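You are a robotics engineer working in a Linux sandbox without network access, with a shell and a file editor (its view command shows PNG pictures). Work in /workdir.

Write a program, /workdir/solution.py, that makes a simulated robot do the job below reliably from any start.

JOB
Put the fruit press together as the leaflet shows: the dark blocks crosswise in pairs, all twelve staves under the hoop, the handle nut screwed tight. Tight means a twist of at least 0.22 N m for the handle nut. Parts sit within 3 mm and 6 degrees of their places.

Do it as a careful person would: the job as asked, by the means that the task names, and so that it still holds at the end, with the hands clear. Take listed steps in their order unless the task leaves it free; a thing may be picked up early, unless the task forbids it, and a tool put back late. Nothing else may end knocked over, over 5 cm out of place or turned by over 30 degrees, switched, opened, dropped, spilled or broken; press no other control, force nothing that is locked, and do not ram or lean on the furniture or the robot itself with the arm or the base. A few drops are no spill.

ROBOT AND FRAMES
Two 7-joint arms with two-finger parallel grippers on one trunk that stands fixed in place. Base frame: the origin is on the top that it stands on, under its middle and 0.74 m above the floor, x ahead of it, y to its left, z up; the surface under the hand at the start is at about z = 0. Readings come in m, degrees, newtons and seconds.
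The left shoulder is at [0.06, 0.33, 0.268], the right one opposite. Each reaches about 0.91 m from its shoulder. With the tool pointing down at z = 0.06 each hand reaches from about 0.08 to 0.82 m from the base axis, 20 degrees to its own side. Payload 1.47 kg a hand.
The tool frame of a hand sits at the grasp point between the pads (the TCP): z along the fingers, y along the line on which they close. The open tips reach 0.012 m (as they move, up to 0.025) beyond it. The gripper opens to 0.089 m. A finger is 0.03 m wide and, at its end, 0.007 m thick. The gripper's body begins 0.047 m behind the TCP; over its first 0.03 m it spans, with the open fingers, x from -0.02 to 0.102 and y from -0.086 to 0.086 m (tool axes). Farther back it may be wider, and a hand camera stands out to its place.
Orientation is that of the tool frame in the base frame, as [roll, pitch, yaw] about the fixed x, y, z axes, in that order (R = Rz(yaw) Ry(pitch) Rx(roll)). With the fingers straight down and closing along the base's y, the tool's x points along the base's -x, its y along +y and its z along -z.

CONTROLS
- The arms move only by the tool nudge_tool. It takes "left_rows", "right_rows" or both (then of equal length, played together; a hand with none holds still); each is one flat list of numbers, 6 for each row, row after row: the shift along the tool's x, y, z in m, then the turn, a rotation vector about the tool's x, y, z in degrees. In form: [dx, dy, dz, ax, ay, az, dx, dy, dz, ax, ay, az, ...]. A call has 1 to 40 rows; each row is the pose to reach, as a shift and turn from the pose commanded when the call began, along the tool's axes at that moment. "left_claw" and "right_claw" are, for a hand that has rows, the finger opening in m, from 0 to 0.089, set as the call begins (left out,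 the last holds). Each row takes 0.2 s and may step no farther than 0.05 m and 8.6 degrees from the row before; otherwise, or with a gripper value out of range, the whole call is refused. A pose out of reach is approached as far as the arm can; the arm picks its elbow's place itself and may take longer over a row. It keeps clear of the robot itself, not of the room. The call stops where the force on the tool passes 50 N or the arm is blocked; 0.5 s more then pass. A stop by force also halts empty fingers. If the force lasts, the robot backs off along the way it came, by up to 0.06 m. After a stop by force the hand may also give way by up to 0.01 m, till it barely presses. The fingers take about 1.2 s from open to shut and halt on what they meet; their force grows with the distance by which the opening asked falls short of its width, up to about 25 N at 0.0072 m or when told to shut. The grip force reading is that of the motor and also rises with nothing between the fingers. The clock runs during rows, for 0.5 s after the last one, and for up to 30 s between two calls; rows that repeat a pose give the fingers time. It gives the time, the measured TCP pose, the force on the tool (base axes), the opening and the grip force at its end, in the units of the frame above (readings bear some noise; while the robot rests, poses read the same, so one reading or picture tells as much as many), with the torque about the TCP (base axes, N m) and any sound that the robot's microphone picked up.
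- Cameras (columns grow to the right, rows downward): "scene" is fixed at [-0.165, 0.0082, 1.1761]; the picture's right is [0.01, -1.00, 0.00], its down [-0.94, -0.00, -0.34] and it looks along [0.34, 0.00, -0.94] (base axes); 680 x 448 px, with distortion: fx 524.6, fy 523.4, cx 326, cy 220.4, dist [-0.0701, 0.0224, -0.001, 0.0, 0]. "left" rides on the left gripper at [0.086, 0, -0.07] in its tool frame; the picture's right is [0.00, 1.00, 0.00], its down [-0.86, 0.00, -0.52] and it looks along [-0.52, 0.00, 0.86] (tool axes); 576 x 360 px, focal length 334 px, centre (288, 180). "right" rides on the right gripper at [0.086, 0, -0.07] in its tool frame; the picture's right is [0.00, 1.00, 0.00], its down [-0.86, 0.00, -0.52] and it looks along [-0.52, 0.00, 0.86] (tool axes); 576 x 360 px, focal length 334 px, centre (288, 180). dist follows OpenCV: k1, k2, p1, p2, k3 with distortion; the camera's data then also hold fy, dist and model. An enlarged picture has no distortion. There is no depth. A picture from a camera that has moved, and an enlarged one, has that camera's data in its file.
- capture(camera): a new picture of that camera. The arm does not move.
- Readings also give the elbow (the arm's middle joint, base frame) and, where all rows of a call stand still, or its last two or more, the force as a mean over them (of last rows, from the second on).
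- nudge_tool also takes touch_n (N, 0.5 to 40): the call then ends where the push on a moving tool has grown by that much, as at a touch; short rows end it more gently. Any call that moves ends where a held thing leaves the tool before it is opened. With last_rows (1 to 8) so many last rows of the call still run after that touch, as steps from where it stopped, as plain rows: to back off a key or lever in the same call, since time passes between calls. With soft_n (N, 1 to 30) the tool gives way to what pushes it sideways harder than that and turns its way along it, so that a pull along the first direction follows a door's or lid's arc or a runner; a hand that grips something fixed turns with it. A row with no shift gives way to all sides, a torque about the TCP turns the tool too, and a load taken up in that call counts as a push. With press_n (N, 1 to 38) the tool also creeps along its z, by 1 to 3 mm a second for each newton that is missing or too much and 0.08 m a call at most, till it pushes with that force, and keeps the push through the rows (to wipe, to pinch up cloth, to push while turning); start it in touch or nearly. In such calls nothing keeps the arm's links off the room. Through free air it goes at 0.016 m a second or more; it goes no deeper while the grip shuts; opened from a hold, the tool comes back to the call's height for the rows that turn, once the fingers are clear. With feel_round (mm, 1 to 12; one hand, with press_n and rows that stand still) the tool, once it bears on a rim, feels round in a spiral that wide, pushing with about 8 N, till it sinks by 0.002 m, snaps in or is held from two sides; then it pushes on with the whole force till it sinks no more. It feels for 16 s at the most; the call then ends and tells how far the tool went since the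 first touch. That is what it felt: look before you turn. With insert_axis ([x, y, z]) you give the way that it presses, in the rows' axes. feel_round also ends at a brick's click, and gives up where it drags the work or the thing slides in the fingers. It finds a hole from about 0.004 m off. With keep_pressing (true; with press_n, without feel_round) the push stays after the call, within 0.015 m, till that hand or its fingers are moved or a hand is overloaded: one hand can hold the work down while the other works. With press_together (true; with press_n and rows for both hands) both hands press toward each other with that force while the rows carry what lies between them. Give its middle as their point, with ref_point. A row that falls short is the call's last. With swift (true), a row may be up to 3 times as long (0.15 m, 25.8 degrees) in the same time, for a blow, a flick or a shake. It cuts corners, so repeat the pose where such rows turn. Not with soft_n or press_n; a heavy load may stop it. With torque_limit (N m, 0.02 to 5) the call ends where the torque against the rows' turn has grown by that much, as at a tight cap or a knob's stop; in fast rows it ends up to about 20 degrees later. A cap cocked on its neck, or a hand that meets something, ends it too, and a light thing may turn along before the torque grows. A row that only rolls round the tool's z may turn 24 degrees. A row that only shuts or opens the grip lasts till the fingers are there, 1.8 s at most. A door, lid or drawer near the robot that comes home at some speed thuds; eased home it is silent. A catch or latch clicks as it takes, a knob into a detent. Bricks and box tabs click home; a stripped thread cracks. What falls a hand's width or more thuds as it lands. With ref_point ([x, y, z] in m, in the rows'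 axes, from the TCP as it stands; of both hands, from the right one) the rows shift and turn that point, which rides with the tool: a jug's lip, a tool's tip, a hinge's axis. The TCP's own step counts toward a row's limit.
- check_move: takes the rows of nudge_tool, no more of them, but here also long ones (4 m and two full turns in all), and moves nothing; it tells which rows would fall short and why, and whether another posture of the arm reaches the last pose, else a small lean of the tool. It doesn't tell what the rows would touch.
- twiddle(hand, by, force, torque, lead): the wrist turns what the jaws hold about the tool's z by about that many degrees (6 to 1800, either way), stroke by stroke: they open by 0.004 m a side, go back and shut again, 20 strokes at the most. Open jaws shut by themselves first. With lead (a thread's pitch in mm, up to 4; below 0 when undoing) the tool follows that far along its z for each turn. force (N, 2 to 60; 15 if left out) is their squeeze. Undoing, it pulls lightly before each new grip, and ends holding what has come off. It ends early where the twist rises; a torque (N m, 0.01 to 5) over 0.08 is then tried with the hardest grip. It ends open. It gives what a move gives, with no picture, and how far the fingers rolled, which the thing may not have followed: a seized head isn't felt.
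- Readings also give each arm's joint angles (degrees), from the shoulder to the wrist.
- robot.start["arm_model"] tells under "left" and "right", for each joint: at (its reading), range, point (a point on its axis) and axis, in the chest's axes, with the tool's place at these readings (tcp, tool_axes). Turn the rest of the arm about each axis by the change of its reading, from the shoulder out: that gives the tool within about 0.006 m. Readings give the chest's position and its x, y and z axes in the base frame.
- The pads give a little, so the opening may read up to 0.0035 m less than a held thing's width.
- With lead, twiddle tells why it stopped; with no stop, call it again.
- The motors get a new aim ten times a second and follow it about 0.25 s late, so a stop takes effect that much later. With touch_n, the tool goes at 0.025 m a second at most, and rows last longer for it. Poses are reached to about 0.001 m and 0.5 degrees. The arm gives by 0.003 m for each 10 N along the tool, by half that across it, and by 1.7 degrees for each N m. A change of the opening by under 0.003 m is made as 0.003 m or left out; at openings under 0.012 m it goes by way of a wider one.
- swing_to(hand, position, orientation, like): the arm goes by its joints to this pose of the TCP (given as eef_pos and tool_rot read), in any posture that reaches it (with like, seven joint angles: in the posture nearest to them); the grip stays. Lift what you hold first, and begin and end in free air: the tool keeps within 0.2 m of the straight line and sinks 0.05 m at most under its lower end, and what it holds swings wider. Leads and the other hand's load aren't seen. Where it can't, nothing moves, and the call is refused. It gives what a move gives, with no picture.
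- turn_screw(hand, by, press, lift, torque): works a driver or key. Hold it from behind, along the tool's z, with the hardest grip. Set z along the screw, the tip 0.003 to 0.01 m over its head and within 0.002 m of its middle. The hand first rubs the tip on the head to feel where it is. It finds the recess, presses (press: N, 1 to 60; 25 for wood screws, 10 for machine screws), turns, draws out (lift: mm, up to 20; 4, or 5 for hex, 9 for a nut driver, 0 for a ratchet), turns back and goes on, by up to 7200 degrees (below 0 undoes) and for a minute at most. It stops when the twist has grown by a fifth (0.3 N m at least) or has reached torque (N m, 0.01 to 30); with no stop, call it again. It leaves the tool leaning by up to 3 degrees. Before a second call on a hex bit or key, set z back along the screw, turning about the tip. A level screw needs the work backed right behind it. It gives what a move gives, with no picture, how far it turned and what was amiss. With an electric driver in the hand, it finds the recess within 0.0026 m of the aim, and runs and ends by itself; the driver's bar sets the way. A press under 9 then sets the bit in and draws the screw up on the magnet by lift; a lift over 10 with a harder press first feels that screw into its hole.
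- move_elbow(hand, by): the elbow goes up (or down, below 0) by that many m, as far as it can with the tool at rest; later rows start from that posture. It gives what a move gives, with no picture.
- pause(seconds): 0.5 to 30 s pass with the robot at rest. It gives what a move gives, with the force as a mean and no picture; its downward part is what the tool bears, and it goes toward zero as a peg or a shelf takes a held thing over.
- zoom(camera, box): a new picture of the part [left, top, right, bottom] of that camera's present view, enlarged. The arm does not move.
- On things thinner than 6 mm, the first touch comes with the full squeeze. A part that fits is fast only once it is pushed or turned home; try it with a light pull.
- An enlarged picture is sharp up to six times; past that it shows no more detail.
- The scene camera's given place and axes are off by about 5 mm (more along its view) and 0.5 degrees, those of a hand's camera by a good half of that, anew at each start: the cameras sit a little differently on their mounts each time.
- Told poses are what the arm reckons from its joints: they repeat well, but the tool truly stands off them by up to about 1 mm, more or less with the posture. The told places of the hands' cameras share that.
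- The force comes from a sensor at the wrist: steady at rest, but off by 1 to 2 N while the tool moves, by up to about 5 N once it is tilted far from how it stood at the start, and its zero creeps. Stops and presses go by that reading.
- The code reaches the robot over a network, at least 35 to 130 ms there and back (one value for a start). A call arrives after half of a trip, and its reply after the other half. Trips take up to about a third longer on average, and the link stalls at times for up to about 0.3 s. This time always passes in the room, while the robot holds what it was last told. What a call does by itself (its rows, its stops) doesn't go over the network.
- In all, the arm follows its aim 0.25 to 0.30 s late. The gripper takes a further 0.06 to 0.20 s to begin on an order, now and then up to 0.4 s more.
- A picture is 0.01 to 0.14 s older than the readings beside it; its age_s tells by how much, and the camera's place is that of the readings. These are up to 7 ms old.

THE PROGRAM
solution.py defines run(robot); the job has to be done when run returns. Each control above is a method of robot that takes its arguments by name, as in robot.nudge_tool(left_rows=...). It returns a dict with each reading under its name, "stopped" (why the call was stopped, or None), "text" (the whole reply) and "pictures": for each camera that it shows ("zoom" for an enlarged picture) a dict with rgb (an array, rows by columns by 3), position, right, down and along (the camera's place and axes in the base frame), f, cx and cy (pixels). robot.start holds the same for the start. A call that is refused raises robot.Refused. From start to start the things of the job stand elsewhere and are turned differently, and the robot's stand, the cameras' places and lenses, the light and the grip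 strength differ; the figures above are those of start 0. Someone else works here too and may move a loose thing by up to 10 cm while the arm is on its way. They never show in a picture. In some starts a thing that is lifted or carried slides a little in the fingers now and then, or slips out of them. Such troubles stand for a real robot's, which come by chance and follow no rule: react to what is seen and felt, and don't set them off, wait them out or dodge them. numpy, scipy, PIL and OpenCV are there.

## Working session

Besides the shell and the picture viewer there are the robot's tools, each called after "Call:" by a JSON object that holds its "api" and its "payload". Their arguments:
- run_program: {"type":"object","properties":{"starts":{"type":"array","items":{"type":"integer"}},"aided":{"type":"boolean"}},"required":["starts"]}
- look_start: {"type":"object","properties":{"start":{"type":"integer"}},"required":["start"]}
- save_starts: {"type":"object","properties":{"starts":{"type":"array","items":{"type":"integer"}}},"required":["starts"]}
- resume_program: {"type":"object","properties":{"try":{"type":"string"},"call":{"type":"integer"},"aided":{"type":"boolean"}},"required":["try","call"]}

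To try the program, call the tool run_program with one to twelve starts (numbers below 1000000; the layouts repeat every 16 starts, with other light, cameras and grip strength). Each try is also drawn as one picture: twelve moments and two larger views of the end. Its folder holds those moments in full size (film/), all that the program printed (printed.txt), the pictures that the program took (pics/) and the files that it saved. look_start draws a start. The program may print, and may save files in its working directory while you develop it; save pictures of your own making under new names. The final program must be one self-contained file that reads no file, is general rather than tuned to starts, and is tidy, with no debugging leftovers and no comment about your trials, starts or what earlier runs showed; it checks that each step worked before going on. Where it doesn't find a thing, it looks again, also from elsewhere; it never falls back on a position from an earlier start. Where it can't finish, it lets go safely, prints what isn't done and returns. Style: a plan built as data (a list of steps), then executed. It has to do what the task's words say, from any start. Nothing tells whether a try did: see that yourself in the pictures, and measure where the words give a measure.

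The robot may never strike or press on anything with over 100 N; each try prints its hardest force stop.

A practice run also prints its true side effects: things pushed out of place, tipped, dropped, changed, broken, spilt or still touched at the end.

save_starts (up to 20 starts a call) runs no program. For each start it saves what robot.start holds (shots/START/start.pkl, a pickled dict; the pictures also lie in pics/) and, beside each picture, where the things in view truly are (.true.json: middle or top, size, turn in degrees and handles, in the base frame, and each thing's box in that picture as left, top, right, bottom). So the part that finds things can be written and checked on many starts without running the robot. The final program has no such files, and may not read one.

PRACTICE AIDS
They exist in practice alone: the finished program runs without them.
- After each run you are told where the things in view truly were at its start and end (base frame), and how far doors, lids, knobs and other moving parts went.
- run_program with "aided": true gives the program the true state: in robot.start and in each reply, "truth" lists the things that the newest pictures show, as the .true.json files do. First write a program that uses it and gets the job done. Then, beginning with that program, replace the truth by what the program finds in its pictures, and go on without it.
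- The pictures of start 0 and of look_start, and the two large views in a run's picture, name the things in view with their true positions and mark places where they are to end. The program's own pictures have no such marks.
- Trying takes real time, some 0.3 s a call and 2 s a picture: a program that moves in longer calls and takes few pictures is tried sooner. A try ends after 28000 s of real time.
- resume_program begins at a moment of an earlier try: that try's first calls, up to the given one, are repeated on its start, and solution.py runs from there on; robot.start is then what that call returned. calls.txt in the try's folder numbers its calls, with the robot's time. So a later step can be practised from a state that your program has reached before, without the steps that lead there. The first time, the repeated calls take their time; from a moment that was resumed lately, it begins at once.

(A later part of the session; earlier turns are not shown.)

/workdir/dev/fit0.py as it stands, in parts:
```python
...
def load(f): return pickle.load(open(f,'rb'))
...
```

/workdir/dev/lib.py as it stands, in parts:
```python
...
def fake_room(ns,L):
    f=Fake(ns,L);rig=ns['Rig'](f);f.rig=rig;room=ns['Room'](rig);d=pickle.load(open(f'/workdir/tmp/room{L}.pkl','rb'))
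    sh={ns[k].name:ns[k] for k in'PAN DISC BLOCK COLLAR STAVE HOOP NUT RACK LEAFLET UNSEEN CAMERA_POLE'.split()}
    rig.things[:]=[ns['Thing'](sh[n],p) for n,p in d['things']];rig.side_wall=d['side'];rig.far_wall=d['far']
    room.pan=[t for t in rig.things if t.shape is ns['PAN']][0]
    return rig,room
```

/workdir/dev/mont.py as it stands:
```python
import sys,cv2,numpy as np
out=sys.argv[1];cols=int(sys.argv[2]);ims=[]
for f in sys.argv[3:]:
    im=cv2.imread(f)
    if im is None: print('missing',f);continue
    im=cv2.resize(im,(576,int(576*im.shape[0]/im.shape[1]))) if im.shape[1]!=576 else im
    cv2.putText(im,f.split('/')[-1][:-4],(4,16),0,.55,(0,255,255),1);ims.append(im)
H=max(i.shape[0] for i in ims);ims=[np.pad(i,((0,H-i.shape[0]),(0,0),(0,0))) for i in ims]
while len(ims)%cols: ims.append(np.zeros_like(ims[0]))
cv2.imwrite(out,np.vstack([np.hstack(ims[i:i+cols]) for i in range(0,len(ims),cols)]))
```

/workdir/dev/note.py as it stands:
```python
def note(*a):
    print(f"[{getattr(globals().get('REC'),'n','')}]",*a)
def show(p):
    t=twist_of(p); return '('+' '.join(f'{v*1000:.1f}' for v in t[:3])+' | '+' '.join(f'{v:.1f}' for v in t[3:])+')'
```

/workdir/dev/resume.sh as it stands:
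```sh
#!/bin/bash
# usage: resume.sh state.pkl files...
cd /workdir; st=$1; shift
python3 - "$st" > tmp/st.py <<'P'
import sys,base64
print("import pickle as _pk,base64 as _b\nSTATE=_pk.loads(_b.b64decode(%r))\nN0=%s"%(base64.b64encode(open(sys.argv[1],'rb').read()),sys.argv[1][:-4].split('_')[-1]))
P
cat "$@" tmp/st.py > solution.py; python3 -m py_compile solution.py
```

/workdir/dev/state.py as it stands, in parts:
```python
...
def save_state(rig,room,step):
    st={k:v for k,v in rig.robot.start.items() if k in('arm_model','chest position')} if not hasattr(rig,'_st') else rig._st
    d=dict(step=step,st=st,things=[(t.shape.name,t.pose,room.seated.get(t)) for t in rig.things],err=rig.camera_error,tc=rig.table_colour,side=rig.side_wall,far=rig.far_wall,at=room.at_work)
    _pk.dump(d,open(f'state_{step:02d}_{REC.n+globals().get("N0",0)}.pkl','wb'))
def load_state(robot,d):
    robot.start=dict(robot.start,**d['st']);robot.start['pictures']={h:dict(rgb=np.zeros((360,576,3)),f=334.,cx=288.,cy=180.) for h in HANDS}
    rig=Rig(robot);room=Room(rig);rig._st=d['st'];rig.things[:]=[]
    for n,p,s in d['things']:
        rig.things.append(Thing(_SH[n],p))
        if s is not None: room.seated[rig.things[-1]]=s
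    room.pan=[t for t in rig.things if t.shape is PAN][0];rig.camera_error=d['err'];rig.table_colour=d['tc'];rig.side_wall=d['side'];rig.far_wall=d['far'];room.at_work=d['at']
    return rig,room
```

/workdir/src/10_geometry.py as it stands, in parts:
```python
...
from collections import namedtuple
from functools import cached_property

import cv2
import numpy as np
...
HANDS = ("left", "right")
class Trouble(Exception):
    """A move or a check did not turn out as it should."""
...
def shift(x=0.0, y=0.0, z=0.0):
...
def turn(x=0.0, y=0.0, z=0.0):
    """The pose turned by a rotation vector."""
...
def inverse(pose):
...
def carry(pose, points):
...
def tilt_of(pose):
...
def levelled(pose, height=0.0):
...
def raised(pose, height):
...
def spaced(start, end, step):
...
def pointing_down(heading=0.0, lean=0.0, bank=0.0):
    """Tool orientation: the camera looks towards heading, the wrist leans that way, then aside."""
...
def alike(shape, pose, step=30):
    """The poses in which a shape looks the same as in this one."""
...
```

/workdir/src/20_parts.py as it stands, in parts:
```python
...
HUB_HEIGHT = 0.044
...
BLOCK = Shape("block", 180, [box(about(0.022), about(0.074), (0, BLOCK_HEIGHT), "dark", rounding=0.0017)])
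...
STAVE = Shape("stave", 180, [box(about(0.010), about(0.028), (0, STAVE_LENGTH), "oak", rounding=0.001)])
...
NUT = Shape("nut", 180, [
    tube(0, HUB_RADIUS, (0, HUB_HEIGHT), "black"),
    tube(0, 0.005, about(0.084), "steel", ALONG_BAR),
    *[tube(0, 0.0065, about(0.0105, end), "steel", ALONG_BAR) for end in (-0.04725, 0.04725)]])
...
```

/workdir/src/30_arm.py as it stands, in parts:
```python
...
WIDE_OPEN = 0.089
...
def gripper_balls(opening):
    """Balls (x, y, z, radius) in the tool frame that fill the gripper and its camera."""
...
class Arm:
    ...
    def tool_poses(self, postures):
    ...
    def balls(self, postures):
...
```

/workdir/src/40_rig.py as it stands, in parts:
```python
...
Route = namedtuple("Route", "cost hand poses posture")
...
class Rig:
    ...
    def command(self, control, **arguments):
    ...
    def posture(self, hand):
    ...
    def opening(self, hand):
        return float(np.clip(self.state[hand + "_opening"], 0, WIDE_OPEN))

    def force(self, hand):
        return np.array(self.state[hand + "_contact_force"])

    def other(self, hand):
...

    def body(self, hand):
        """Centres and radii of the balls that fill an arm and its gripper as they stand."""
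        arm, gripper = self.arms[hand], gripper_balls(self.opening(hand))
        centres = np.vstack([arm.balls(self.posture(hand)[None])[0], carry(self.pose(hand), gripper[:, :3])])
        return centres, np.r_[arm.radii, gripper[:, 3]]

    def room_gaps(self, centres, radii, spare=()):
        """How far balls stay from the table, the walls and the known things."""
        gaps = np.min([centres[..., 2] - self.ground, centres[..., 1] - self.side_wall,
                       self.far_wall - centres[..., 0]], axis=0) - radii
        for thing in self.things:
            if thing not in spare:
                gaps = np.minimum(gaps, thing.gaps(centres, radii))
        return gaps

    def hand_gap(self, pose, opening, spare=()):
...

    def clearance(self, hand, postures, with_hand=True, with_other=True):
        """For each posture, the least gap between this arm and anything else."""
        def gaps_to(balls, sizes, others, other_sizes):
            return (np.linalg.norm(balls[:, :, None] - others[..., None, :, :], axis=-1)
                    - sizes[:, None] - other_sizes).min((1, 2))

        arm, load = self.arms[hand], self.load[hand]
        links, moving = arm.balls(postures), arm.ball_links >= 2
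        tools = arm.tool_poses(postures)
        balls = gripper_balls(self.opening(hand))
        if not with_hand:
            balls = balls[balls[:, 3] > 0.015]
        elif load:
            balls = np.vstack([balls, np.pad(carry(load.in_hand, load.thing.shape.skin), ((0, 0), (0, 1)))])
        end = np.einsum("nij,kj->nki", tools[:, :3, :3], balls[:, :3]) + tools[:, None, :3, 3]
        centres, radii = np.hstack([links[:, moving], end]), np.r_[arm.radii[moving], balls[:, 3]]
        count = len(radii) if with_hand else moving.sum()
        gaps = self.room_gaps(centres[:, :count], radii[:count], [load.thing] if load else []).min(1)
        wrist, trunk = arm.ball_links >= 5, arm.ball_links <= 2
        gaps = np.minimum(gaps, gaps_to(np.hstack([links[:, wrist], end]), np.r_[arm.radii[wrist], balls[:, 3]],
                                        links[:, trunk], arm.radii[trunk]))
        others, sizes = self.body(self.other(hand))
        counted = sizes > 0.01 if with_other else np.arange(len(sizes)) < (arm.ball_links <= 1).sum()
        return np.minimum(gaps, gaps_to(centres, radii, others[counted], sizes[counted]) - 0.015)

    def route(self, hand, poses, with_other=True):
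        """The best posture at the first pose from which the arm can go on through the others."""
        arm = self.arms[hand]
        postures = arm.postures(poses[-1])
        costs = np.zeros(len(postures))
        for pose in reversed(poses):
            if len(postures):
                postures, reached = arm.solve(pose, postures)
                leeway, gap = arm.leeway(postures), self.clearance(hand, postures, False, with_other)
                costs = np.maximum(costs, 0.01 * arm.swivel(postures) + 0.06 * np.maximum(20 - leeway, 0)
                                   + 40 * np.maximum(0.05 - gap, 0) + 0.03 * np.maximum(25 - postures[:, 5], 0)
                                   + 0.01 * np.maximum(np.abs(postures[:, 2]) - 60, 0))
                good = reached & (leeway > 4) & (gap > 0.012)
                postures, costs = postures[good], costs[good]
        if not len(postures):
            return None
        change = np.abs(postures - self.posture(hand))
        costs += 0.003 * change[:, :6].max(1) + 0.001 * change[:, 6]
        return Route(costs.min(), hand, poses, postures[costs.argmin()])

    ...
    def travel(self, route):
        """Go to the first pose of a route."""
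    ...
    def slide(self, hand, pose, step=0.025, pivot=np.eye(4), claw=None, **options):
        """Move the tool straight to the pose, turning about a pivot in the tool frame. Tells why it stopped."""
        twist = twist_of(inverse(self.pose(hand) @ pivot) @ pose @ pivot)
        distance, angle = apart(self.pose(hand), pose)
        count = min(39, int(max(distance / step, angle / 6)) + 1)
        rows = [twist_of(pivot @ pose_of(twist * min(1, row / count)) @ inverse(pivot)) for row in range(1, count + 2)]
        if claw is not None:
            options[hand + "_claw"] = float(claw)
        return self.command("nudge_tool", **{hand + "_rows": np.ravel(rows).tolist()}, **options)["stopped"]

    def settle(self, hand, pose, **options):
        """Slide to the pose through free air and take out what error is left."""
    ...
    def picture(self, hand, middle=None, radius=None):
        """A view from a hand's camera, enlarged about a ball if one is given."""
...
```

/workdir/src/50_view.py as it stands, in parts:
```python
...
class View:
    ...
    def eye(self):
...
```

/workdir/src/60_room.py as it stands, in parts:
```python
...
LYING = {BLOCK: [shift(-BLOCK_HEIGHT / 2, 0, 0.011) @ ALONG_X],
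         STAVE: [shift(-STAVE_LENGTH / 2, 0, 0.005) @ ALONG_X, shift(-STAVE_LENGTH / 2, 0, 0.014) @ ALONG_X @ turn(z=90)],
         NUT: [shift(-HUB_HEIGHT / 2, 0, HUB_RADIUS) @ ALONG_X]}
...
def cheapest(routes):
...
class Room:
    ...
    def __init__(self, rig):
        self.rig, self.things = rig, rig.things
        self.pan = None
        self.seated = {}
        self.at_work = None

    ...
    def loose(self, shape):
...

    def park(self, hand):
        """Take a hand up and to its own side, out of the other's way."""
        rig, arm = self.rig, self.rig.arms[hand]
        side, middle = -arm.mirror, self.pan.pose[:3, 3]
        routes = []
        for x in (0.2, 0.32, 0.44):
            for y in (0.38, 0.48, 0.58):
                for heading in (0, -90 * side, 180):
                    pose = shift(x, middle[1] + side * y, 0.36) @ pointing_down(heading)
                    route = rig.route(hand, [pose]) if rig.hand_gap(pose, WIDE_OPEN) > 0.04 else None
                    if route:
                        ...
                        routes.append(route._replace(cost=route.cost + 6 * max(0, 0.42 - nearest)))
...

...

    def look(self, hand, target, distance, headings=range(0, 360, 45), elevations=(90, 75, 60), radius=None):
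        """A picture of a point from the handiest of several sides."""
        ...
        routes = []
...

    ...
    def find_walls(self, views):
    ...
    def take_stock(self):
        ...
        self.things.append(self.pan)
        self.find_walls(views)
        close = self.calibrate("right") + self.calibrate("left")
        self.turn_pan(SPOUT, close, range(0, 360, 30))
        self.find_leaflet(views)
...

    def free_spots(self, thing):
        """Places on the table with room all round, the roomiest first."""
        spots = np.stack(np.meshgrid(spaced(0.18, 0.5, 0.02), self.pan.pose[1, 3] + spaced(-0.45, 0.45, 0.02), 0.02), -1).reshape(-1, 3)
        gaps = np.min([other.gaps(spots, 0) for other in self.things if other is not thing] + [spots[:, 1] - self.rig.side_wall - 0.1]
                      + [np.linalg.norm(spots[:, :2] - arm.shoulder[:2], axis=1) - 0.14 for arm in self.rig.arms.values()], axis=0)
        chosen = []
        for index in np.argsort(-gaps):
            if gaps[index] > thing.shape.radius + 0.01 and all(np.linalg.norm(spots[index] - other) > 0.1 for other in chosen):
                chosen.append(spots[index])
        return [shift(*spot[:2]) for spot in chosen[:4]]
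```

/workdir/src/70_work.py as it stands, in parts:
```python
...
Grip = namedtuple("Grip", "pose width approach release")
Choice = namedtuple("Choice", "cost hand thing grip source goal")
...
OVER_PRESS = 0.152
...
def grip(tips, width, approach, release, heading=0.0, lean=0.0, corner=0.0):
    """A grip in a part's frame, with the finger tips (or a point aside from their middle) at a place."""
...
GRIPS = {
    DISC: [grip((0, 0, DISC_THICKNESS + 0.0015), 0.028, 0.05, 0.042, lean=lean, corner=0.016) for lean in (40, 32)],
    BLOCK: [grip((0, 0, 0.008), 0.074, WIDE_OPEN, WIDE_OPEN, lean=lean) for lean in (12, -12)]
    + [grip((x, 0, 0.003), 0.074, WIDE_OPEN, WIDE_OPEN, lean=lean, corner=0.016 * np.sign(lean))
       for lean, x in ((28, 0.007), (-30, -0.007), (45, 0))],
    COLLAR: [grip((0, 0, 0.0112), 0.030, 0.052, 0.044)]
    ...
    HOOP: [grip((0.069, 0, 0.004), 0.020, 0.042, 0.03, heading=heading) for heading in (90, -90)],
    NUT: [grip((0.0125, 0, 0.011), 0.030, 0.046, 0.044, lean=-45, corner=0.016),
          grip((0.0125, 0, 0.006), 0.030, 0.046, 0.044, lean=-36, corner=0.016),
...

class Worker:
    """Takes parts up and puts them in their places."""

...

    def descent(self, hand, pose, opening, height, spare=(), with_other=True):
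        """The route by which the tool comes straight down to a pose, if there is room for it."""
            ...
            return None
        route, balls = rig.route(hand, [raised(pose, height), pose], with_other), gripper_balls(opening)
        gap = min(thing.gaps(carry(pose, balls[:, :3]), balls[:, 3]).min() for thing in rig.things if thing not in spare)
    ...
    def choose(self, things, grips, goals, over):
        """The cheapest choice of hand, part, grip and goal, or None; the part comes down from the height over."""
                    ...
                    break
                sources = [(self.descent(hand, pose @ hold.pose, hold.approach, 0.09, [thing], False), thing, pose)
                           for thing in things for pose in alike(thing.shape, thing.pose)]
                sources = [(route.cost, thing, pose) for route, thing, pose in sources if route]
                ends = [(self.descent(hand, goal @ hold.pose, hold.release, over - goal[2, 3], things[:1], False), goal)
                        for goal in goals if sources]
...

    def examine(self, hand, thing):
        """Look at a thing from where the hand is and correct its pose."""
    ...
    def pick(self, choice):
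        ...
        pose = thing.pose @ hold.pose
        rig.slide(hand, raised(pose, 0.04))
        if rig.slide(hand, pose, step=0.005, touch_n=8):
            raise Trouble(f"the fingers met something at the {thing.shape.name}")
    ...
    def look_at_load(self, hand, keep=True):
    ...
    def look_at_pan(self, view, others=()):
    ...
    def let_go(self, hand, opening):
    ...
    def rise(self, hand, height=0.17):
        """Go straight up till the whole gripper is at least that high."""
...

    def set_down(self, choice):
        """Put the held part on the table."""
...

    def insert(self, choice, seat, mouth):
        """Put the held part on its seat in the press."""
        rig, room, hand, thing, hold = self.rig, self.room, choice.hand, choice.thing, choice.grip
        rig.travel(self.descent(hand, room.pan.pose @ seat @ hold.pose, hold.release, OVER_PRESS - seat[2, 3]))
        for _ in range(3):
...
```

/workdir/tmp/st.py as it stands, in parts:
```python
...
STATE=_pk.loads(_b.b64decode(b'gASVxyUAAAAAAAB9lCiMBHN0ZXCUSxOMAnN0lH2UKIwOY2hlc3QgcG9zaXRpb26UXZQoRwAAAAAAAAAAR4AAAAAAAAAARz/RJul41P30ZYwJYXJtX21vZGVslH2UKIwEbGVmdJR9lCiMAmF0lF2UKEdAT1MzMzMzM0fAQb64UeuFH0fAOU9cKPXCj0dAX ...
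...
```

View /workdir/tmp/a.png

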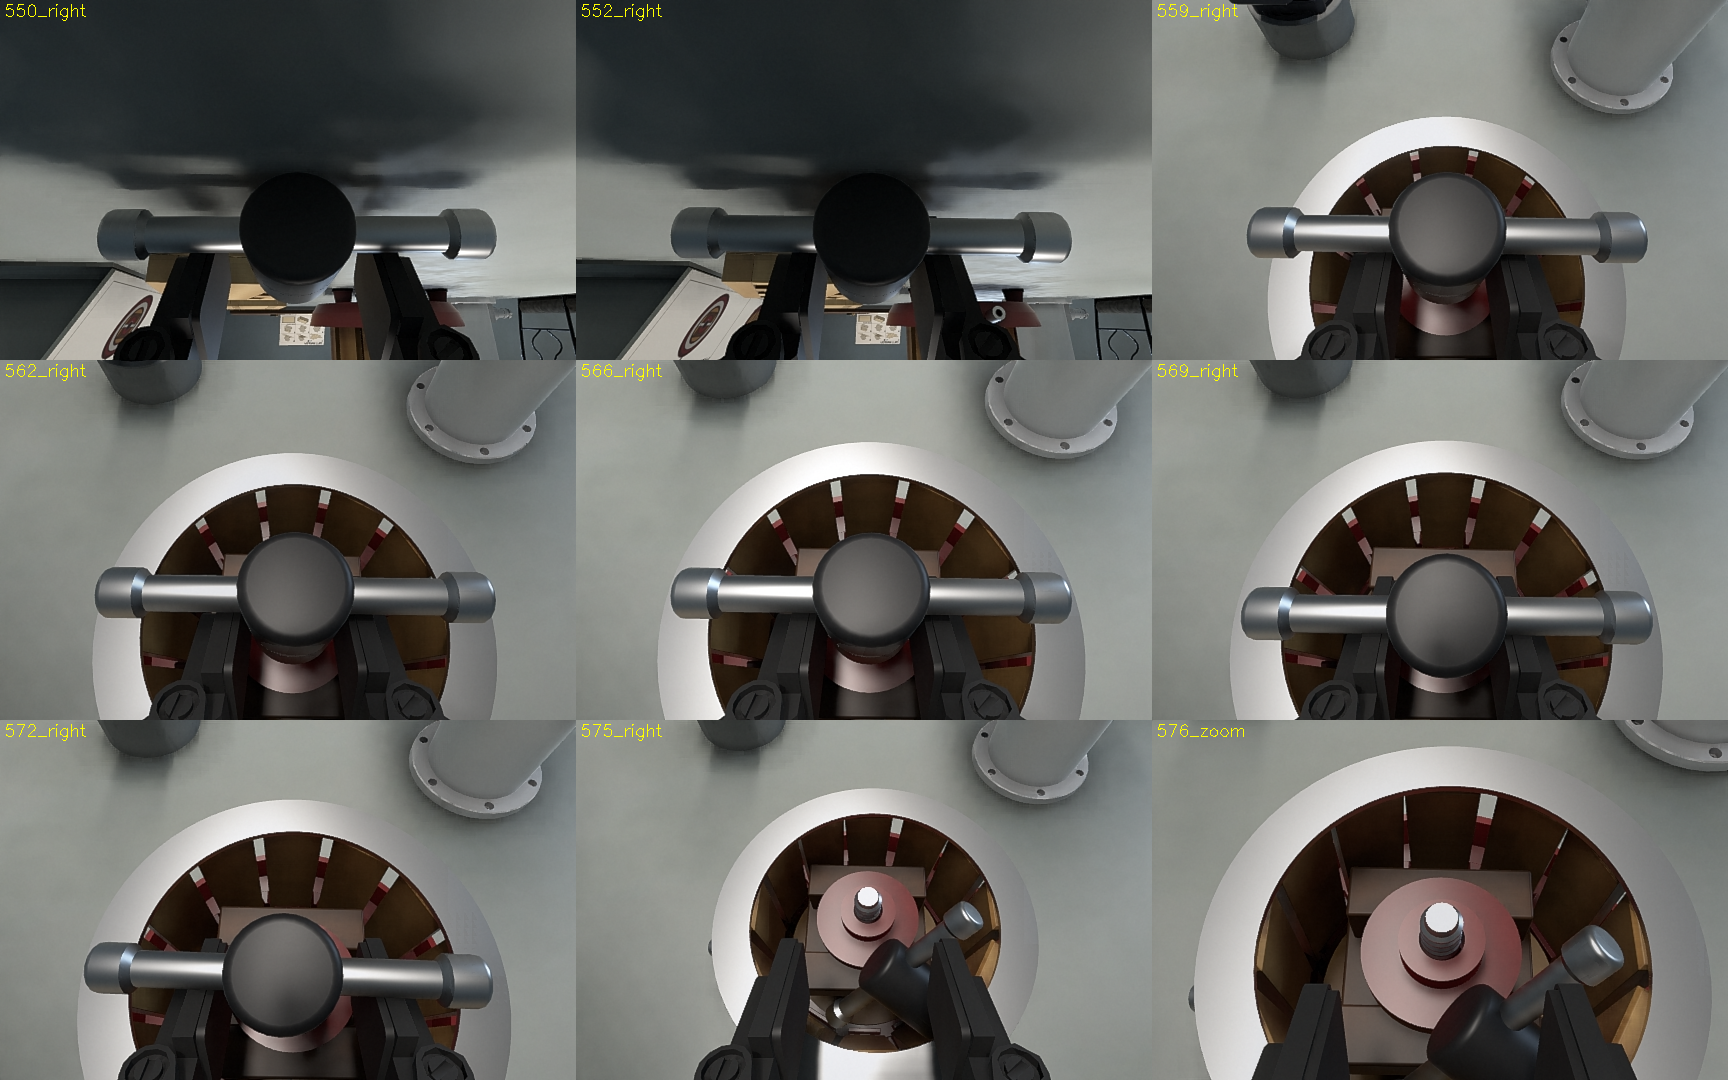

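```bash
cd /workdir; python3 - <<'E'
s=open('src/70_work.py').read()
a=s.index('    NUT: [grip((0.0125');b=s.index('class Worker')
s=s[:a]+'''    NUT: [grip((0, 0, 0.012), 0.030, 0.046, 0.042, heading=90)]}
# The nut is set down on its rim, as the fingers reach below it, and tips upright when they leave.
NUT_ON_RIM = shift(0.0135) @ turn(y=14) @ shift(-0.0135)
# Grips that bring a part to a better spot or set it upright, each list with the pose in which they leave it.
SHIFTS = {
    BLOCK: [(np.eye(4), [
        *[grip((0, 0, 0.004), 0.022, 0.044, 0.04, 90, lean, 0.016 * np.sign(lean)) for lean in (0, 25, -30, 45)],
        grip((0.0053, 0, 0.0167), 0.074, WIDE_OPEN, WIDE_OPEN, lean=55),
        grip((-0.0037, 0, 0.0183), 0.074, WIDE_OPEN, WIDE_OPEN, lean=-35)])],
    STAVE: [(np.eye(4), [
        *[grip((0.0035, 0, 0.075), 0.028, 0.048, 0.046, lean=lean, corner=0.016) for lean in (-45, -36)],
        grip((0.0035, 0, 0.075), 0.028, 0.048, 0.046, 180, 56, -0.016),
        grip((0, 0.010, 0.07), 0.010, 0.03, 0.03, 90, -45, 0.016)])],
    NUT: [(NUT_ON_RIM, [
        grip((0.0071, 0, 0.0174), 0.030, 0.046, 0.044, lean=-45, corner=0.016),
        grip((0.0071, 0, 0.0129), 0.030, 0.046, 0.044, lean=-36, corner=0.016),
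        grip((0.0065, 0, 0.0210), 0.030, 0.046, 0.044, 180, 54, -0.016)]),
        (LYING[NUT][0], [
            *[grip((0.012, 0, 0.021), 0.030, 0.046, 0.044, heading, lean, corner) for heading, lean, corner in (
                (0, -90, 0.013), (180, 90, -0.013), (0, -115, 0), (180, 115, 0))],
            *[Grip(shift(z=HUB_HEIGHT / 2) @ turn(y=-90) @ grip((0, 0, -0.011), HUB_HEIGHT, 0, 0, heading, lean, 0.016 * np.sign(lean)).pose,
                   HUB_HEIGHT, 0.062, 0.06) for heading in (90, -90) for lean in (0, 30, -30)]])]}


'''+s[b:]
a=s.index('    def set_down');b=s.index('    def insert')
s=s[:a]+'''    def set_down(self, choice, tips):
        """Put the held part on the table; one that tips is let down by drawing the fingers aside."""
        rig, hand, hold = self.rig, choice.hand, choice.grip
        rig.travel(self.descent(hand, choice.goal @ hold.pose, hold.release, 0.09))
        self.look_at_load(hand)
        pose = choice.goal @ inverse(rig.load[hand].in_hand)
        rig.settle(hand, raised(pose, 0.01))
        rig.slide(hand, raised(pose, -0.006), step=0.002, touch_n=3)
        note("set down", show(inverse(choice.goal) @ rig.pose(hand) @ rig.load[hand].in_hand))
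        self.let_go(hand, hold.release)
        choice.thing.pose = levelled(choice.goal) if tips else choice.goal
        if tips:
            rig.picture(hand)
            rig.slide(hand, shift(*choice.thing.pose[:3, :3] @ (-0.016, 0, 0.002)) @ rig.pose(hand), step=0.002)
            rig.picture(hand)
        rig.slide(hand, rig.pose(hand) @ shift(z=-0.04), step=0.01)
        self.rise(hand)

    def shift_part(self, things):
        """Bring one of the things to a free spot and, if that can be done, upright."""
        shape = things[0].shape
        for rest, grips in SHIFTS.get(shape, []) + [(np.eye(4), GRIPS[shape])]:
            for thing in things:
                for spot in self.room.free_spots(thing):
                    choice = self.choose([thing], grips, [spot @ turn(z=angle) @ rest for angle in range(0, 360, 45)], 0.09)
                    if choice:
                        note("== shift", shape.name, choice.hand, round(choice.cost, 2), [hold is choice.grip for hold in grips].index(True))
                        self.pick(choice)
                        return self.set_down(choice, rest is NUT_ON_RIM)
        raise Trouble(f"no hand can get at the {shape.name}")

'''+s[b:]
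open('src/70_work.py','w').write(s)
E
cat > dev/p_x.py <<'E'
def run(robot):
    rig,room=load_state(robot,STATE);w=Worker(rig,room)
    w.shift_part(room.loose(NUT));save_state(rig,room,20)
    goals=[room.pan.pose@shift(z=.131)@turn(z=a) for a in range(0,360,30)]
    c=w.choose(room.loose(NUT),GRIPS[NUT],goals,.16);h=c.hand;hold=c.grip;nut=c.thing
    def rep(tag,r=None):
        r=r or rig.command('pause',seconds=.5)
        print(REC.n,tag,show(inverse(room.pan.pose)@rig.pose(h)@(rig.load[h].in_hand if rig.load[h] else np.eye(4))),r[h+'_contact_force'],r[h+'_torque'][2],r[h+'_opening'],rig.posture(h)[6],(r['stopped'] or '')[:60])
    w.pick(c);rep('held')
    rs=[(w.descent(h,g@hold.pose,hold.release,.04),g) for g in goals];r,goal=min([x for x in rs if x[0]],key=lambda x:x[0].cost+.01*abs(x[0].posture[6]+140))
    seat=inverse(room.pan.pose)@goal
    rig.travel(r);rig.slide(h,rig.pose(h)@shift(-.035,.02,0))
    pan=w.look_at_pan(w.look_at_load(h),[nut]);pose=pan@seat@inverse(rig.load[h].in_hand)
    rig.settle(h,raised(pose,.010));w.look_at_pan(w.look_at_load(h,False),[nut]);rep('over')
    rig.slide(h,raised(pose,-.02),step=.002,touch_n=4);rep('touch');rig.picture(h)
    for k in range(6):
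        rep('turn',rig.command('nudge_tool',**{h+'_rows':np.ravel([[0,0,0,0,0,a] for a in (0,8,16,24,32,40,45,45)]).tolist()},press_n=4,torque_limit=.3))
    rig.picture(h)
    rig.slide(h,raised(rig.pose(h),.003),step=.001);rep('pull')
E
dev/resume.sh runs/012_start39/state_19_495.pkl src/[1-7]* dev/note.py dev/state.py dev/p_x.py dev/rec.py
```

```text
(no output)
```

Call:
{"api": "resume_program", "payload": {"try": "012_start39", "call": 495, "aided": true}}

```text
start 39: the program ran to its end; ended at 693 s after 2 calls; force stops 0; side effects: none; picture: runs/015_start39/film.png
truly, at the start (base frame, m): press pan middle [0.29, 0.138, 0.068], turned 179.0 degrees; oak stave middle [0.442, 0.302, 0.056], turned 0.0 degrees; oak stave middle [0.442, 0.252, 0.056], turned 0.0 degrees; oak stave middle [0.442, 0.202, 0.056], turned 0.0 degrees; oak stave middle [0.498, 0.302, 0.056], turned 0.0 degrees; oak stave middle [0.498, 0.252, 0.056], turned 0.0 degrees; oak stave middle [0.498, 0.202, 0.056], turned 0.0 degrees; oak stave middle [0.467, -0.031, 0.056], turned -9.0 degrees; oak stave middle [0.459, -0.081, 0.056], turned -9.0 degrees; oak stave middle [0.452, -0.13, 0.056], turned -9.0 degrees; oak stave middle [0.522, -0.04, 0.056], turned -9.0 degrees; oak stave middle [0.515, -0.089, 0.056], turned -9.0 degrees; oak stave middle [0.507, -0.139, 0.056], turned -9.0 degrees; dark press block middle [0.17, 0.339, 0.013], turned -76.0 degrees; dark press block middle [0.373, 0.386, 0.013], turned 27.0 degrees; dark press block middle [0.196, 0.477, 0.013], turned 113.0 degrees
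truly, at the end (base frame, m): press pan middle [0.29, 0.138, 0.068], turned 179.0 degrees; oak stave middle [0.324, 0.204, 0.08], turned 59.0 degrees; oak stave middle [0.348, 0.179, 0.08], turned 29.0 degrees; oak stave middle [0.348, 0.112, 0.08], turned -30.0 degrees; oak stave middle [0.289, 0.079, 0.08], turned -90.0 degrees; oak stave middle [0.357, 0.146, 0.08], turned -1.0 degrees; oak stave middle [0.323, 0.088, 0.08], turned -61.0 degrees; oak stave middle [0.256, 0.089, 0.08], turned 60.0 degrees; oak stave middle [0.232, 0.114, 0.08], turned 29.0 degrees; oak stave middle [0.223, 0.147, 0.08], turned 180.0 degrees; oak stave middle [0.291, 0.213, 0.08], turned 89.0 degrees; oak stave middle [0.232, 0.18, 0.08], turned -30.0 degrees; oak stave middle [0.257, 0.204, 0.08], turned 120.0 degrees; dark press block middle [0.262, 0.146, 0.085], turned -91.0 degrees; dark press block middle [0.291, 0.175, 0.059], turned -1.0 degrees; oak pressing disc middle [0.29, 0.147, 0.045], turned -8.0 degrees
[0] == shift nut left 0.96 0
Traceback (most recent call last):
  File "solution.py", line 1492, in run
    try: _run(REC)
         ~~~~^^^^^
  File "solution.py", line 1450, in run
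    w.shift_part(room.loose(NUT));save_state(rig,room,20)
    ~~~~~~~~~~~~^^^^^^^^^^^^^^^^^
  File "solution.py", line 1371, in shift_part
    self.pick(choice)
    ~~~~~~~~~^^^^^^^^
  File "solution.py", line 1293, in pick
    rig.travel(self.descent(hand, thing.pose @ hold.pose, hold.approach, 0.09, [thing]))
    ~~~~~~~~~~^^^^^^^^^^^^^^^^^^^^^^^^^^^^^^^^^^^^^^^^^^^^^^^^^^^^^^^^^^^^^^^^^^^^^^^^^^
  File "solution.py", line 596, in travel
    raise Trouble("out of reach")
<run_path>.Trouble: out of reach

calls 2 real 8 cpu 3
```

```bash
cd /workdir; python3 - <<'E'
s=open('src/40_rig.py').read()
s=s.replace('''    def body(self, hand):
        """Centres and radii of the balls that fill an arm and its gripper as they stand."""
        arm, gripper = self.arms[hand], gripper_balls(self.opening(hand))
        centres = np.vstack([arm.balls(self.posture(hand)[None])[0], carry(self.pose(hand), gripper[:, :3])])
''','''    def body(self, hand, posture=None):
        """Centres and radii of the balls that fill an arm and its gripper, as they stand or in a posture."""
        arm, gripper = self.arms[hand], gripper_balls(self.opening(hand))
        postures = np.array([self.posture(hand) if posture is None else posture])
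        centres = np.vstack([arm.balls(postures)[0], carry(arm.tool_poses(postures)[0], gripper[:, :3])])
''')
s=s.replace("def clearance(self, hand, postures, with_hand=True, with_other=True):","def clearance(self, hand, postures, with_hand=True, other_posture=None):")
s=s.replace('''        others, sizes = self.body(self.other(hand))
        counted = sizes > 0.01 if with_other else np.arange(len(sizes)) < (arm.ball_links <= 1).sum()
        return np.minimum(gaps, gaps_to(centres, radii, others[counted], sizes[counted]) - 0.015)
''','''        others, sizes = self.body(self.other(hand), other_posture)
        return np.minimum(gaps, gaps_to(centres, radii, others[sizes > 0.01], sizes[sizes > 0.01]) - 0.015)
''')
s=s.replace("def route(self, hand, poses, with_other=True):","def route(self, hand, poses, other_posture=None):").replace("postures, False, with_other)","postures, False, other_posture)")
open('src/40_rig.py','w').write(s)
s=open('src/60_room.py').read()
a=s.index('    def park(');b=s.index('    def look(')
s=s[:a]+'''    def find_parking(self):
        """Choose for each hand a place up on its own side, out of the other's way."""
        rig, middle = self.rig, self.pan.pose[:2, 3]
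        for hand, arm in rig.arms.items():
            routes = []
            for x, y, heading in product((0.2, 0.32, 0.44), (0.38, 0.48, 0.58), (0, 90 * arm.mirror, 180)):
                pose = shift(x, middle[1] - arm.mirror * y, 0.38) @ pointing_down(heading)
                route = rig.route(hand, [pose], np.zeros(7)) if rig.hand_gap(pose, WIDE_OPEN) > 0.04 else None
                if route:
                    nearest = np.linalg.norm(arm.balls(route.posture[None])[0, arm.ball_links > 2, :2] - middle, axis=1).min()
                    routes.append(route._replace(cost=route.cost + 6 * max(0, 0.42 - nearest)))
            self.parking[hand] = cheapest(routes)

    def call_on(self, hand):
        """Give a hand the middle of the table."""
        if self.at_work != hand:
            self.rig.travel(self.parking[self.rig.other(hand)])
            self.at_work = hand

'''+s[b:]
s=s.replace("        self.seated = {}\n","        self.seated, self.parking = {}, {}\n")
s=s.replace("        self.find_walls(views)\n        close =","        self.find_walls(views)\n        self.find_parking()\n        close =")
open('src/60_room.py','w').write(s)
s=open('src/10_geometry.py').read()
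s=s.replace("from functools import cached_property\n","from functools import cached_property\nfrom itertools import product\n")
open('src/10_geometry.py','w').write(s)
s=open('src/70_work.py').read()
s=s.replace("spare=(), with_other=True):","spare=()):").replace("rig.route(hand, [raised(pose, height), pose], with_other)","rig.route(hand, [raised(pose, height), pose], self.room.parking[rig.other(hand)].posture)").replace("[thing], False)","[thing])").replace("things[:1], False)","things[:1])")
open('src/70_work.py','w').write(s)
s=open('dev/state.py').read()
s=s.replace("at=room.at_work)","at=room.at_work,park={h:tuple(r) for h,r in room.parking.items()})").replace("    return rig,room","""    if 'park' in d: room.parking={h:Route(*r) for h,r in d['park'].items()}
    else: room.find_parking()
    return rig,room""")
open('dev/state.py','w').write(s)
s=open('dev/lib.py').read()
s=s.replace("ns['PAN']][0]\n","ns['PAN']][0];room.find_parking()\n")
open('dev/lib.py','w').write(s)
E
dev/resume.sh runs/012_start39/state_19_495.pkl src/[1-7]* dev/note.py dev/state.py dev/p_x.py dev/rec.py
```

```text
(no output)
```

Call:
{"api": "resume_program", "payload": {"try": "012_start39", "call": 495, "aided": true}}

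```text
start 39: the program ran to its end; ended at 727 s after 22 calls; force stops 0; side effects: none; picture: runs/016_start39/film.png
truly, at the start (base frame, m): press pan middle [0.29, 0.138, 0.068], turned 179.0 degrees; oak stave middle [0.442, 0.302, 0.056], turned 0.0 degrees; oak stave middle [0.442, 0.252, 0.056], turned 0.0 degrees; oak stave middle [0.442, 0.202, 0.056], turned 0.0 degrees; oak stave middle [0.498, 0.302, 0.056], turned 0.0 degrees; oak stave middle [0.498, 0.252, 0.056], turned 0.0 degrees; oak stave middle [0.498, 0.202, 0.056], turned 0.0 degrees; oak stave middle [0.467, -0.031, 0.056], turned -9.0 degrees; oak stave middle [0.459, -0.081, 0.056], turned -9.0 degrees; oak stave middle [0.452, -0.13, 0.056], turned -9.0 degrees; oak stave middle [0.522, -0.04, 0.056], turned -9.0 degrees; oak stave middle [0.515, -0.089, 0.056], turned -9.0 degrees; oak stave middle [0.507, -0.139, 0.056], turned -9.0 degrees; dark press block middle [0.17, 0.339, 0.013], turned -76.0 degrees; dark press block middle [0.373, 0.386, 0.013], turned 27.0 degrees; dark press block middle [0.196, 0.477, 0.013], turned 113.0 degrees
truly, at the end (base frame, m): press pan middle [0.29, 0.138, 0.068], turned 179.0 degrees; oak stave middle [0.324, 0.204, 0.08], turned 59.0 degrees; oak stave middle [0.348, 0.179, 0.08], turned 29.0 degrees; oak stave middle [0.348, 0.112, 0.08], turned -30.0 degrees; oak stave middle [0.289, 0.079, 0.08], turned -90.0 degrees; oak stave middle [0.357, 0.146, 0.08], turned -1.0 degrees; oak stave middle [0.323, 0.088, 0.08], turned -61.0 degrees; oak stave middle [0.256, 0.089, 0.08], turned 60.0 degrees; oak stave middle [0.232, 0.114, 0.08], turned 29.0 degrees; oak stave middle [0.223, 0.147, 0.08], turned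 180.0 degrees; oak stave middle [0.291, 0.213, 0.08], turned 89.0 degrees; oak stave middle [0.232, 0.18, 0.08], turned -30.0 degrees; oak stave middle [0.257, 0.204, 0.08], turned 120.0 degrees; dark press block middle [0.262, 0.146, 0.085], turned -91.0 degrees; dark press block middle [0.291, 0.175, 0.059], turned -1.0 degrees; oak pressing disc middle [0.29, 0.147, 0.045], turned -8.0 degrees
[0] == shift nut left 1.59 6
[5] examine nut (0.1 -3.2 -0.5 | -1.6 -0.0 -0.0) [0.65 0.99 0.73]
[8] examine nut (0.1 0.7 -0.2 | 2.2 0.2 0.1) [0.84 0.78 1.  ]
[9] width 0.0439 [0.1 0.3 0.8]
[10] in hand (0.1 -0.4 0.1 | -0.3 0.0 -1.2) [0.93 0.73 0.91]
[12] lifted 0.0439 [ 0.4 -0.2 -1.9] None
[15] in hand (0.4 0.3 0.1 | -0.4 0.0 -1.2) [0.91 0.8  0.9 ]
[19] set down (0.5 0.2 0.5 | -0.3 -0.1 -0.0)
Traceback (most recent call last):
  File "solution.py", line 1494, in run
    try: _run(REC)
         ~~~~^^^^^
  File "solution.py", line 1454, in run
    c=w.choose(room.loose(NUT),GRIPS[NUT],goals,.16);h=c.hand;hold=c.grip;nut=c.thing
                                                       ^^^^^^
AttributeError: 'NoneType' object has no attribute 'hand'

calls 22 real 50 cpu 6
```

```bash
cd /workdir; d=$(ls -d runs/* | tail -1); cat $d/printed.txt | cut -c1-150; python3 dev/mont.py tmp/a.png 3 $(ls $d/pics/*.png | tail -12)
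```

```text
[0] == shift nut left 1.59 6
[5] examine nut (0.1 -3.2 -0.5 | -1.6 -0.0 -0.0) [0.65 0.99 0.73]
[8] examine nut (0.1 0.7 -0.2 | 2.2 0.2 0.1) [0.84 0.78 1.  ]
[9] width 0.0439 [0.1 0.3 0.8]
[10] in hand (0.1 -0.4 0.1 | -0.3 0.0 -1.2) [0.93 0.73 0.91]
[12] lifted 0.0439 [ 0.4 -0.2 -1.9] None
[15] in hand (0.4 0.3 0.1 | -0.4 0.0 -1.2) [0.91 0.8  0.9 ]
[19] set down (0.5 0.2 0.5 | -0.3 -0.1 -0.0)
Traceback (most recent call last):
  File "solution.py", line 1494, in run
    try: _run(REC)
         ~~~~^^^^^
  File "solution.py", line 1454, in run
    c=w.choose(room.loose(NUT),GRIPS[NUT],goals,.16);h=c.hand;hold=c.grip;nut=c.thing
                                                       ^^^^^^
AttributeError: 'NoneType' object has no attribute 'hand'

calls 22 real 50 cpu 6
```

View /workdir/tmp/a.png

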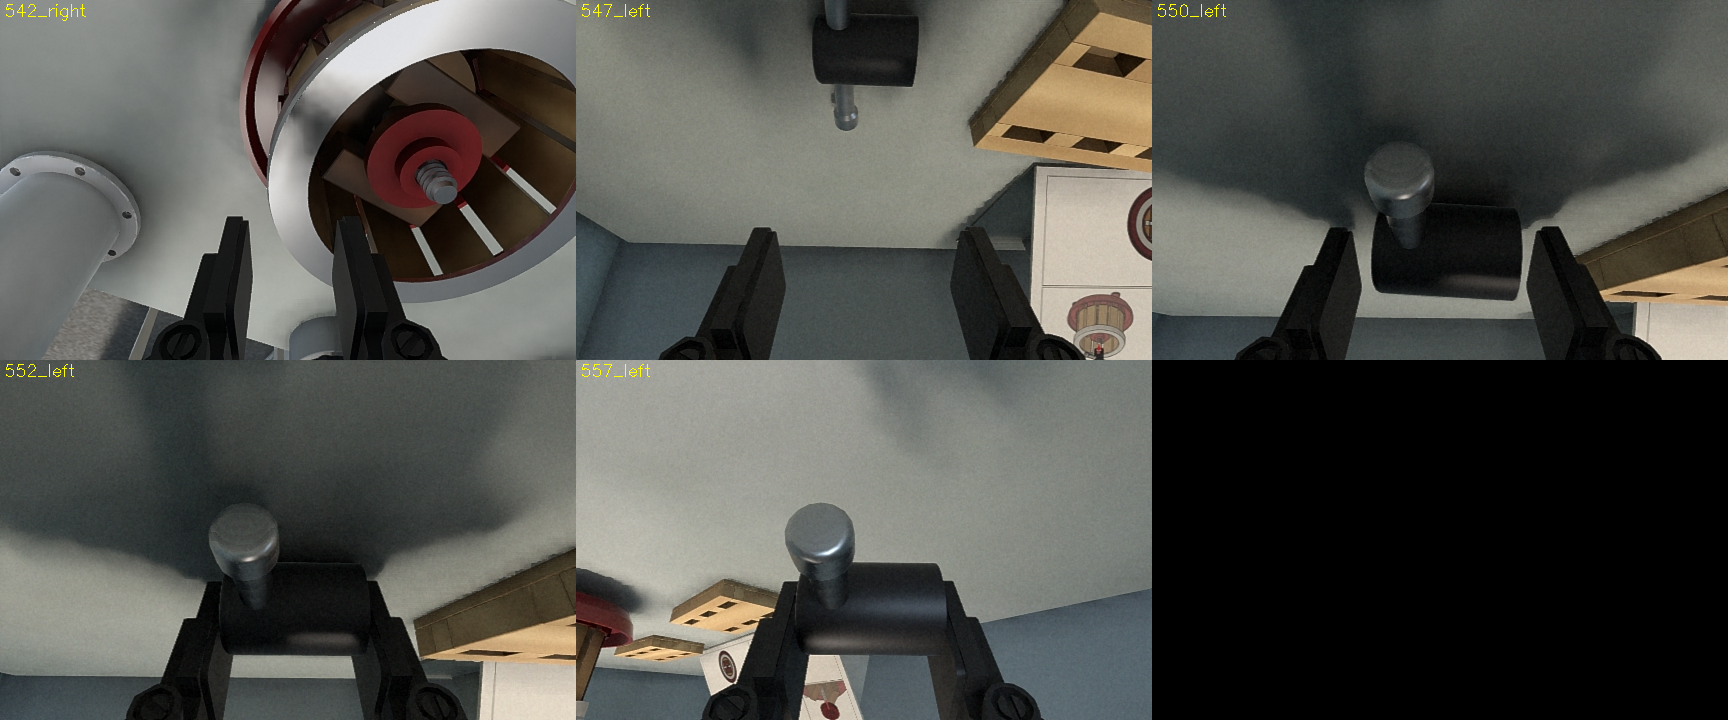

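```bash
cd /workdir; python3 - <<'E'
s=open('src/60_room.py').read()
a=s.index('    def free_spots(')
s=s[:a]+'''    def free_spots(self, thing):
        """Places on the table with room all round for a thing, the roomiest and nearest first."""
        rig = self.rig
        spots = np.stack(np.meshgrid(spaced(0.14, 0.52, 0.02), self.pan.pose[1, 3] + spaced(-0.5, 0.5, 0.02), 0.02), -1).reshape(-1, 3)
        gaps = np.min([other.gaps(spots, 0.0) for other in self.things if other is not thing] + [spots[:, 1] - rig.side_wall - 0.06]
                      + [np.linalg.norm(spots[:, :2] - arm.shoulder[:2], axis=1) - 0.14 for arm in rig.arms.values()], axis=0)
        chosen = []
        for index in np.argsort(0.1 * np.linalg.norm(spots - thing.middle, axis=1) - np.minimum(gaps, 0.11)):
            if gaps[index] > thing.shape.radius + 0.01 and all(np.linalg.norm(spots[index] - other) > 0.1 for other in chosen):
                chosen.append(spots[index])
        return [shift(*spot[:2]) for spot in chosen[:6]]


'''
open('src/60_room.py','w').write(s)
s=open('src/70_work.py').read()
a=s.index('    def descent(');b=s.index('    def examine')
s=s[:a]+'''    def approach(self, hand, start, pose, opening, spare=()):
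        """The route by which the tool comes straight from start to a pose and rises again, if there is room for it."""
        rig, balls = self.rig, gripper_balls(opening)
        way = [pose + (start - pose) * part for part in (0, 0.25, 0.6, 1)] + [raised(pose, 0.03)]
        if tilt_of(pose) < 120 or any(rig.hand_gap(stop, opening, spare) < 0 for stop in way):
            return None
        route = rig.route(hand, [start, pose, raised(pose, 0.1)], self.room.parking[rig.other(hand)].posture)
        gap = min(thing.gaps(carry(pose, balls[:, :3]), balls[:, 3]).min() for thing in rig.things if thing not in spare)
        return route and route._replace(cost=route.cost + 30 * max(0, 0.015 - gap))

    def route_to_take(self, hand, thing, hold, source):
        pose = source @ hold.pose
        return self.approach(hand, pose @ shift(z=-0.09), pose, hold.approach, [thing])

    def route_to_put(self, hand, thing, hold, goal, over):
        pose = goal @ hold.pose
        return self.approach(hand, raised(pose, over - goal[2, 3]), pose, hold.release, [thing])

    def choose(self, things, grips, goals, over):
        """The cheapest choice of hand, part, grip and goal, or None; the part comes down from the height over."""
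        def best(options):
            return min(((route.cost, *rest) for route, *rest in options if route), key=lambda option: option[0], default=None)

        choices = []
        for (rank, hold), hand in product(enumerate(grips), HANDS):
            extra = 0.1 * rank + 0.4 * (hand != self.room.at_work)
            if all(choice.cost > extra + 0.5 for choice in choices):
                start = best((self.route_to_take(hand, thing, hold, pose), thing, pose)
                             for thing in things for pose in alike(thing.shape, thing.pose))
                end = start and best((self.route_to_put(hand, start[1], hold, goal, over), goal) for goal in goals)
                if end:
                    choices.append(Choice(start[0] + end[0] + extra, hand, start[1], hold, start[2], end[1]))
        return min(choices, key=lambda choice: choice.cost, default=None)

'''+s[b:]
s=s.replace("rig.travel(self.descent(hand, thing.pose @ hold.pose, hold.approach, 0.09, [thing]))","rig.travel(self.route_to_take(hand, thing, hold, thing.pose))")
s=s.replace("        rig.slide(hand, raised(pose, 0.04))\n","        rig.slide(hand, pose @ shift(z=-0.045))\n")
s=s.replace("rig.travel(self.descent(hand, choice.goal @ hold.pose, hold.release, 0.09))","rig.travel(self.route_to_put(hand, choice.thing, hold, choice.goal, 0.09))")
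s=s.replace("rig.travel(self.descent(hand, room.pan.pose @ seat @ hold.pose, hold.release, OVER_PRESS - seat[2, 3]))","rig.travel(self.route_to_put(hand, thing, hold, room.pan.pose @ seat, OVER_PRESS))")
open('src/70_work.py','w').write(s)
s=open('dev/p_x.py').read()
s=s.replace("    w.shift_part(room.loose(NUT));save","    while tilt_of(room.loose(NUT)[0].pose)>5: w.shift_part(room.loose(NUT))\n    save").replace("w.descent(h,g@hold.pose,hold.release,.04)","w.route_to_put(h,nut,hold,g,.17)")
open('dev/p_x.py','w').write(s)
E
dev/resume.sh runs/012_start39/state_19_495.pkl src/[1-7]* dev/note.py dev/state.py dev/p_x.py dev/rec.py
```

```text
(no output)
```

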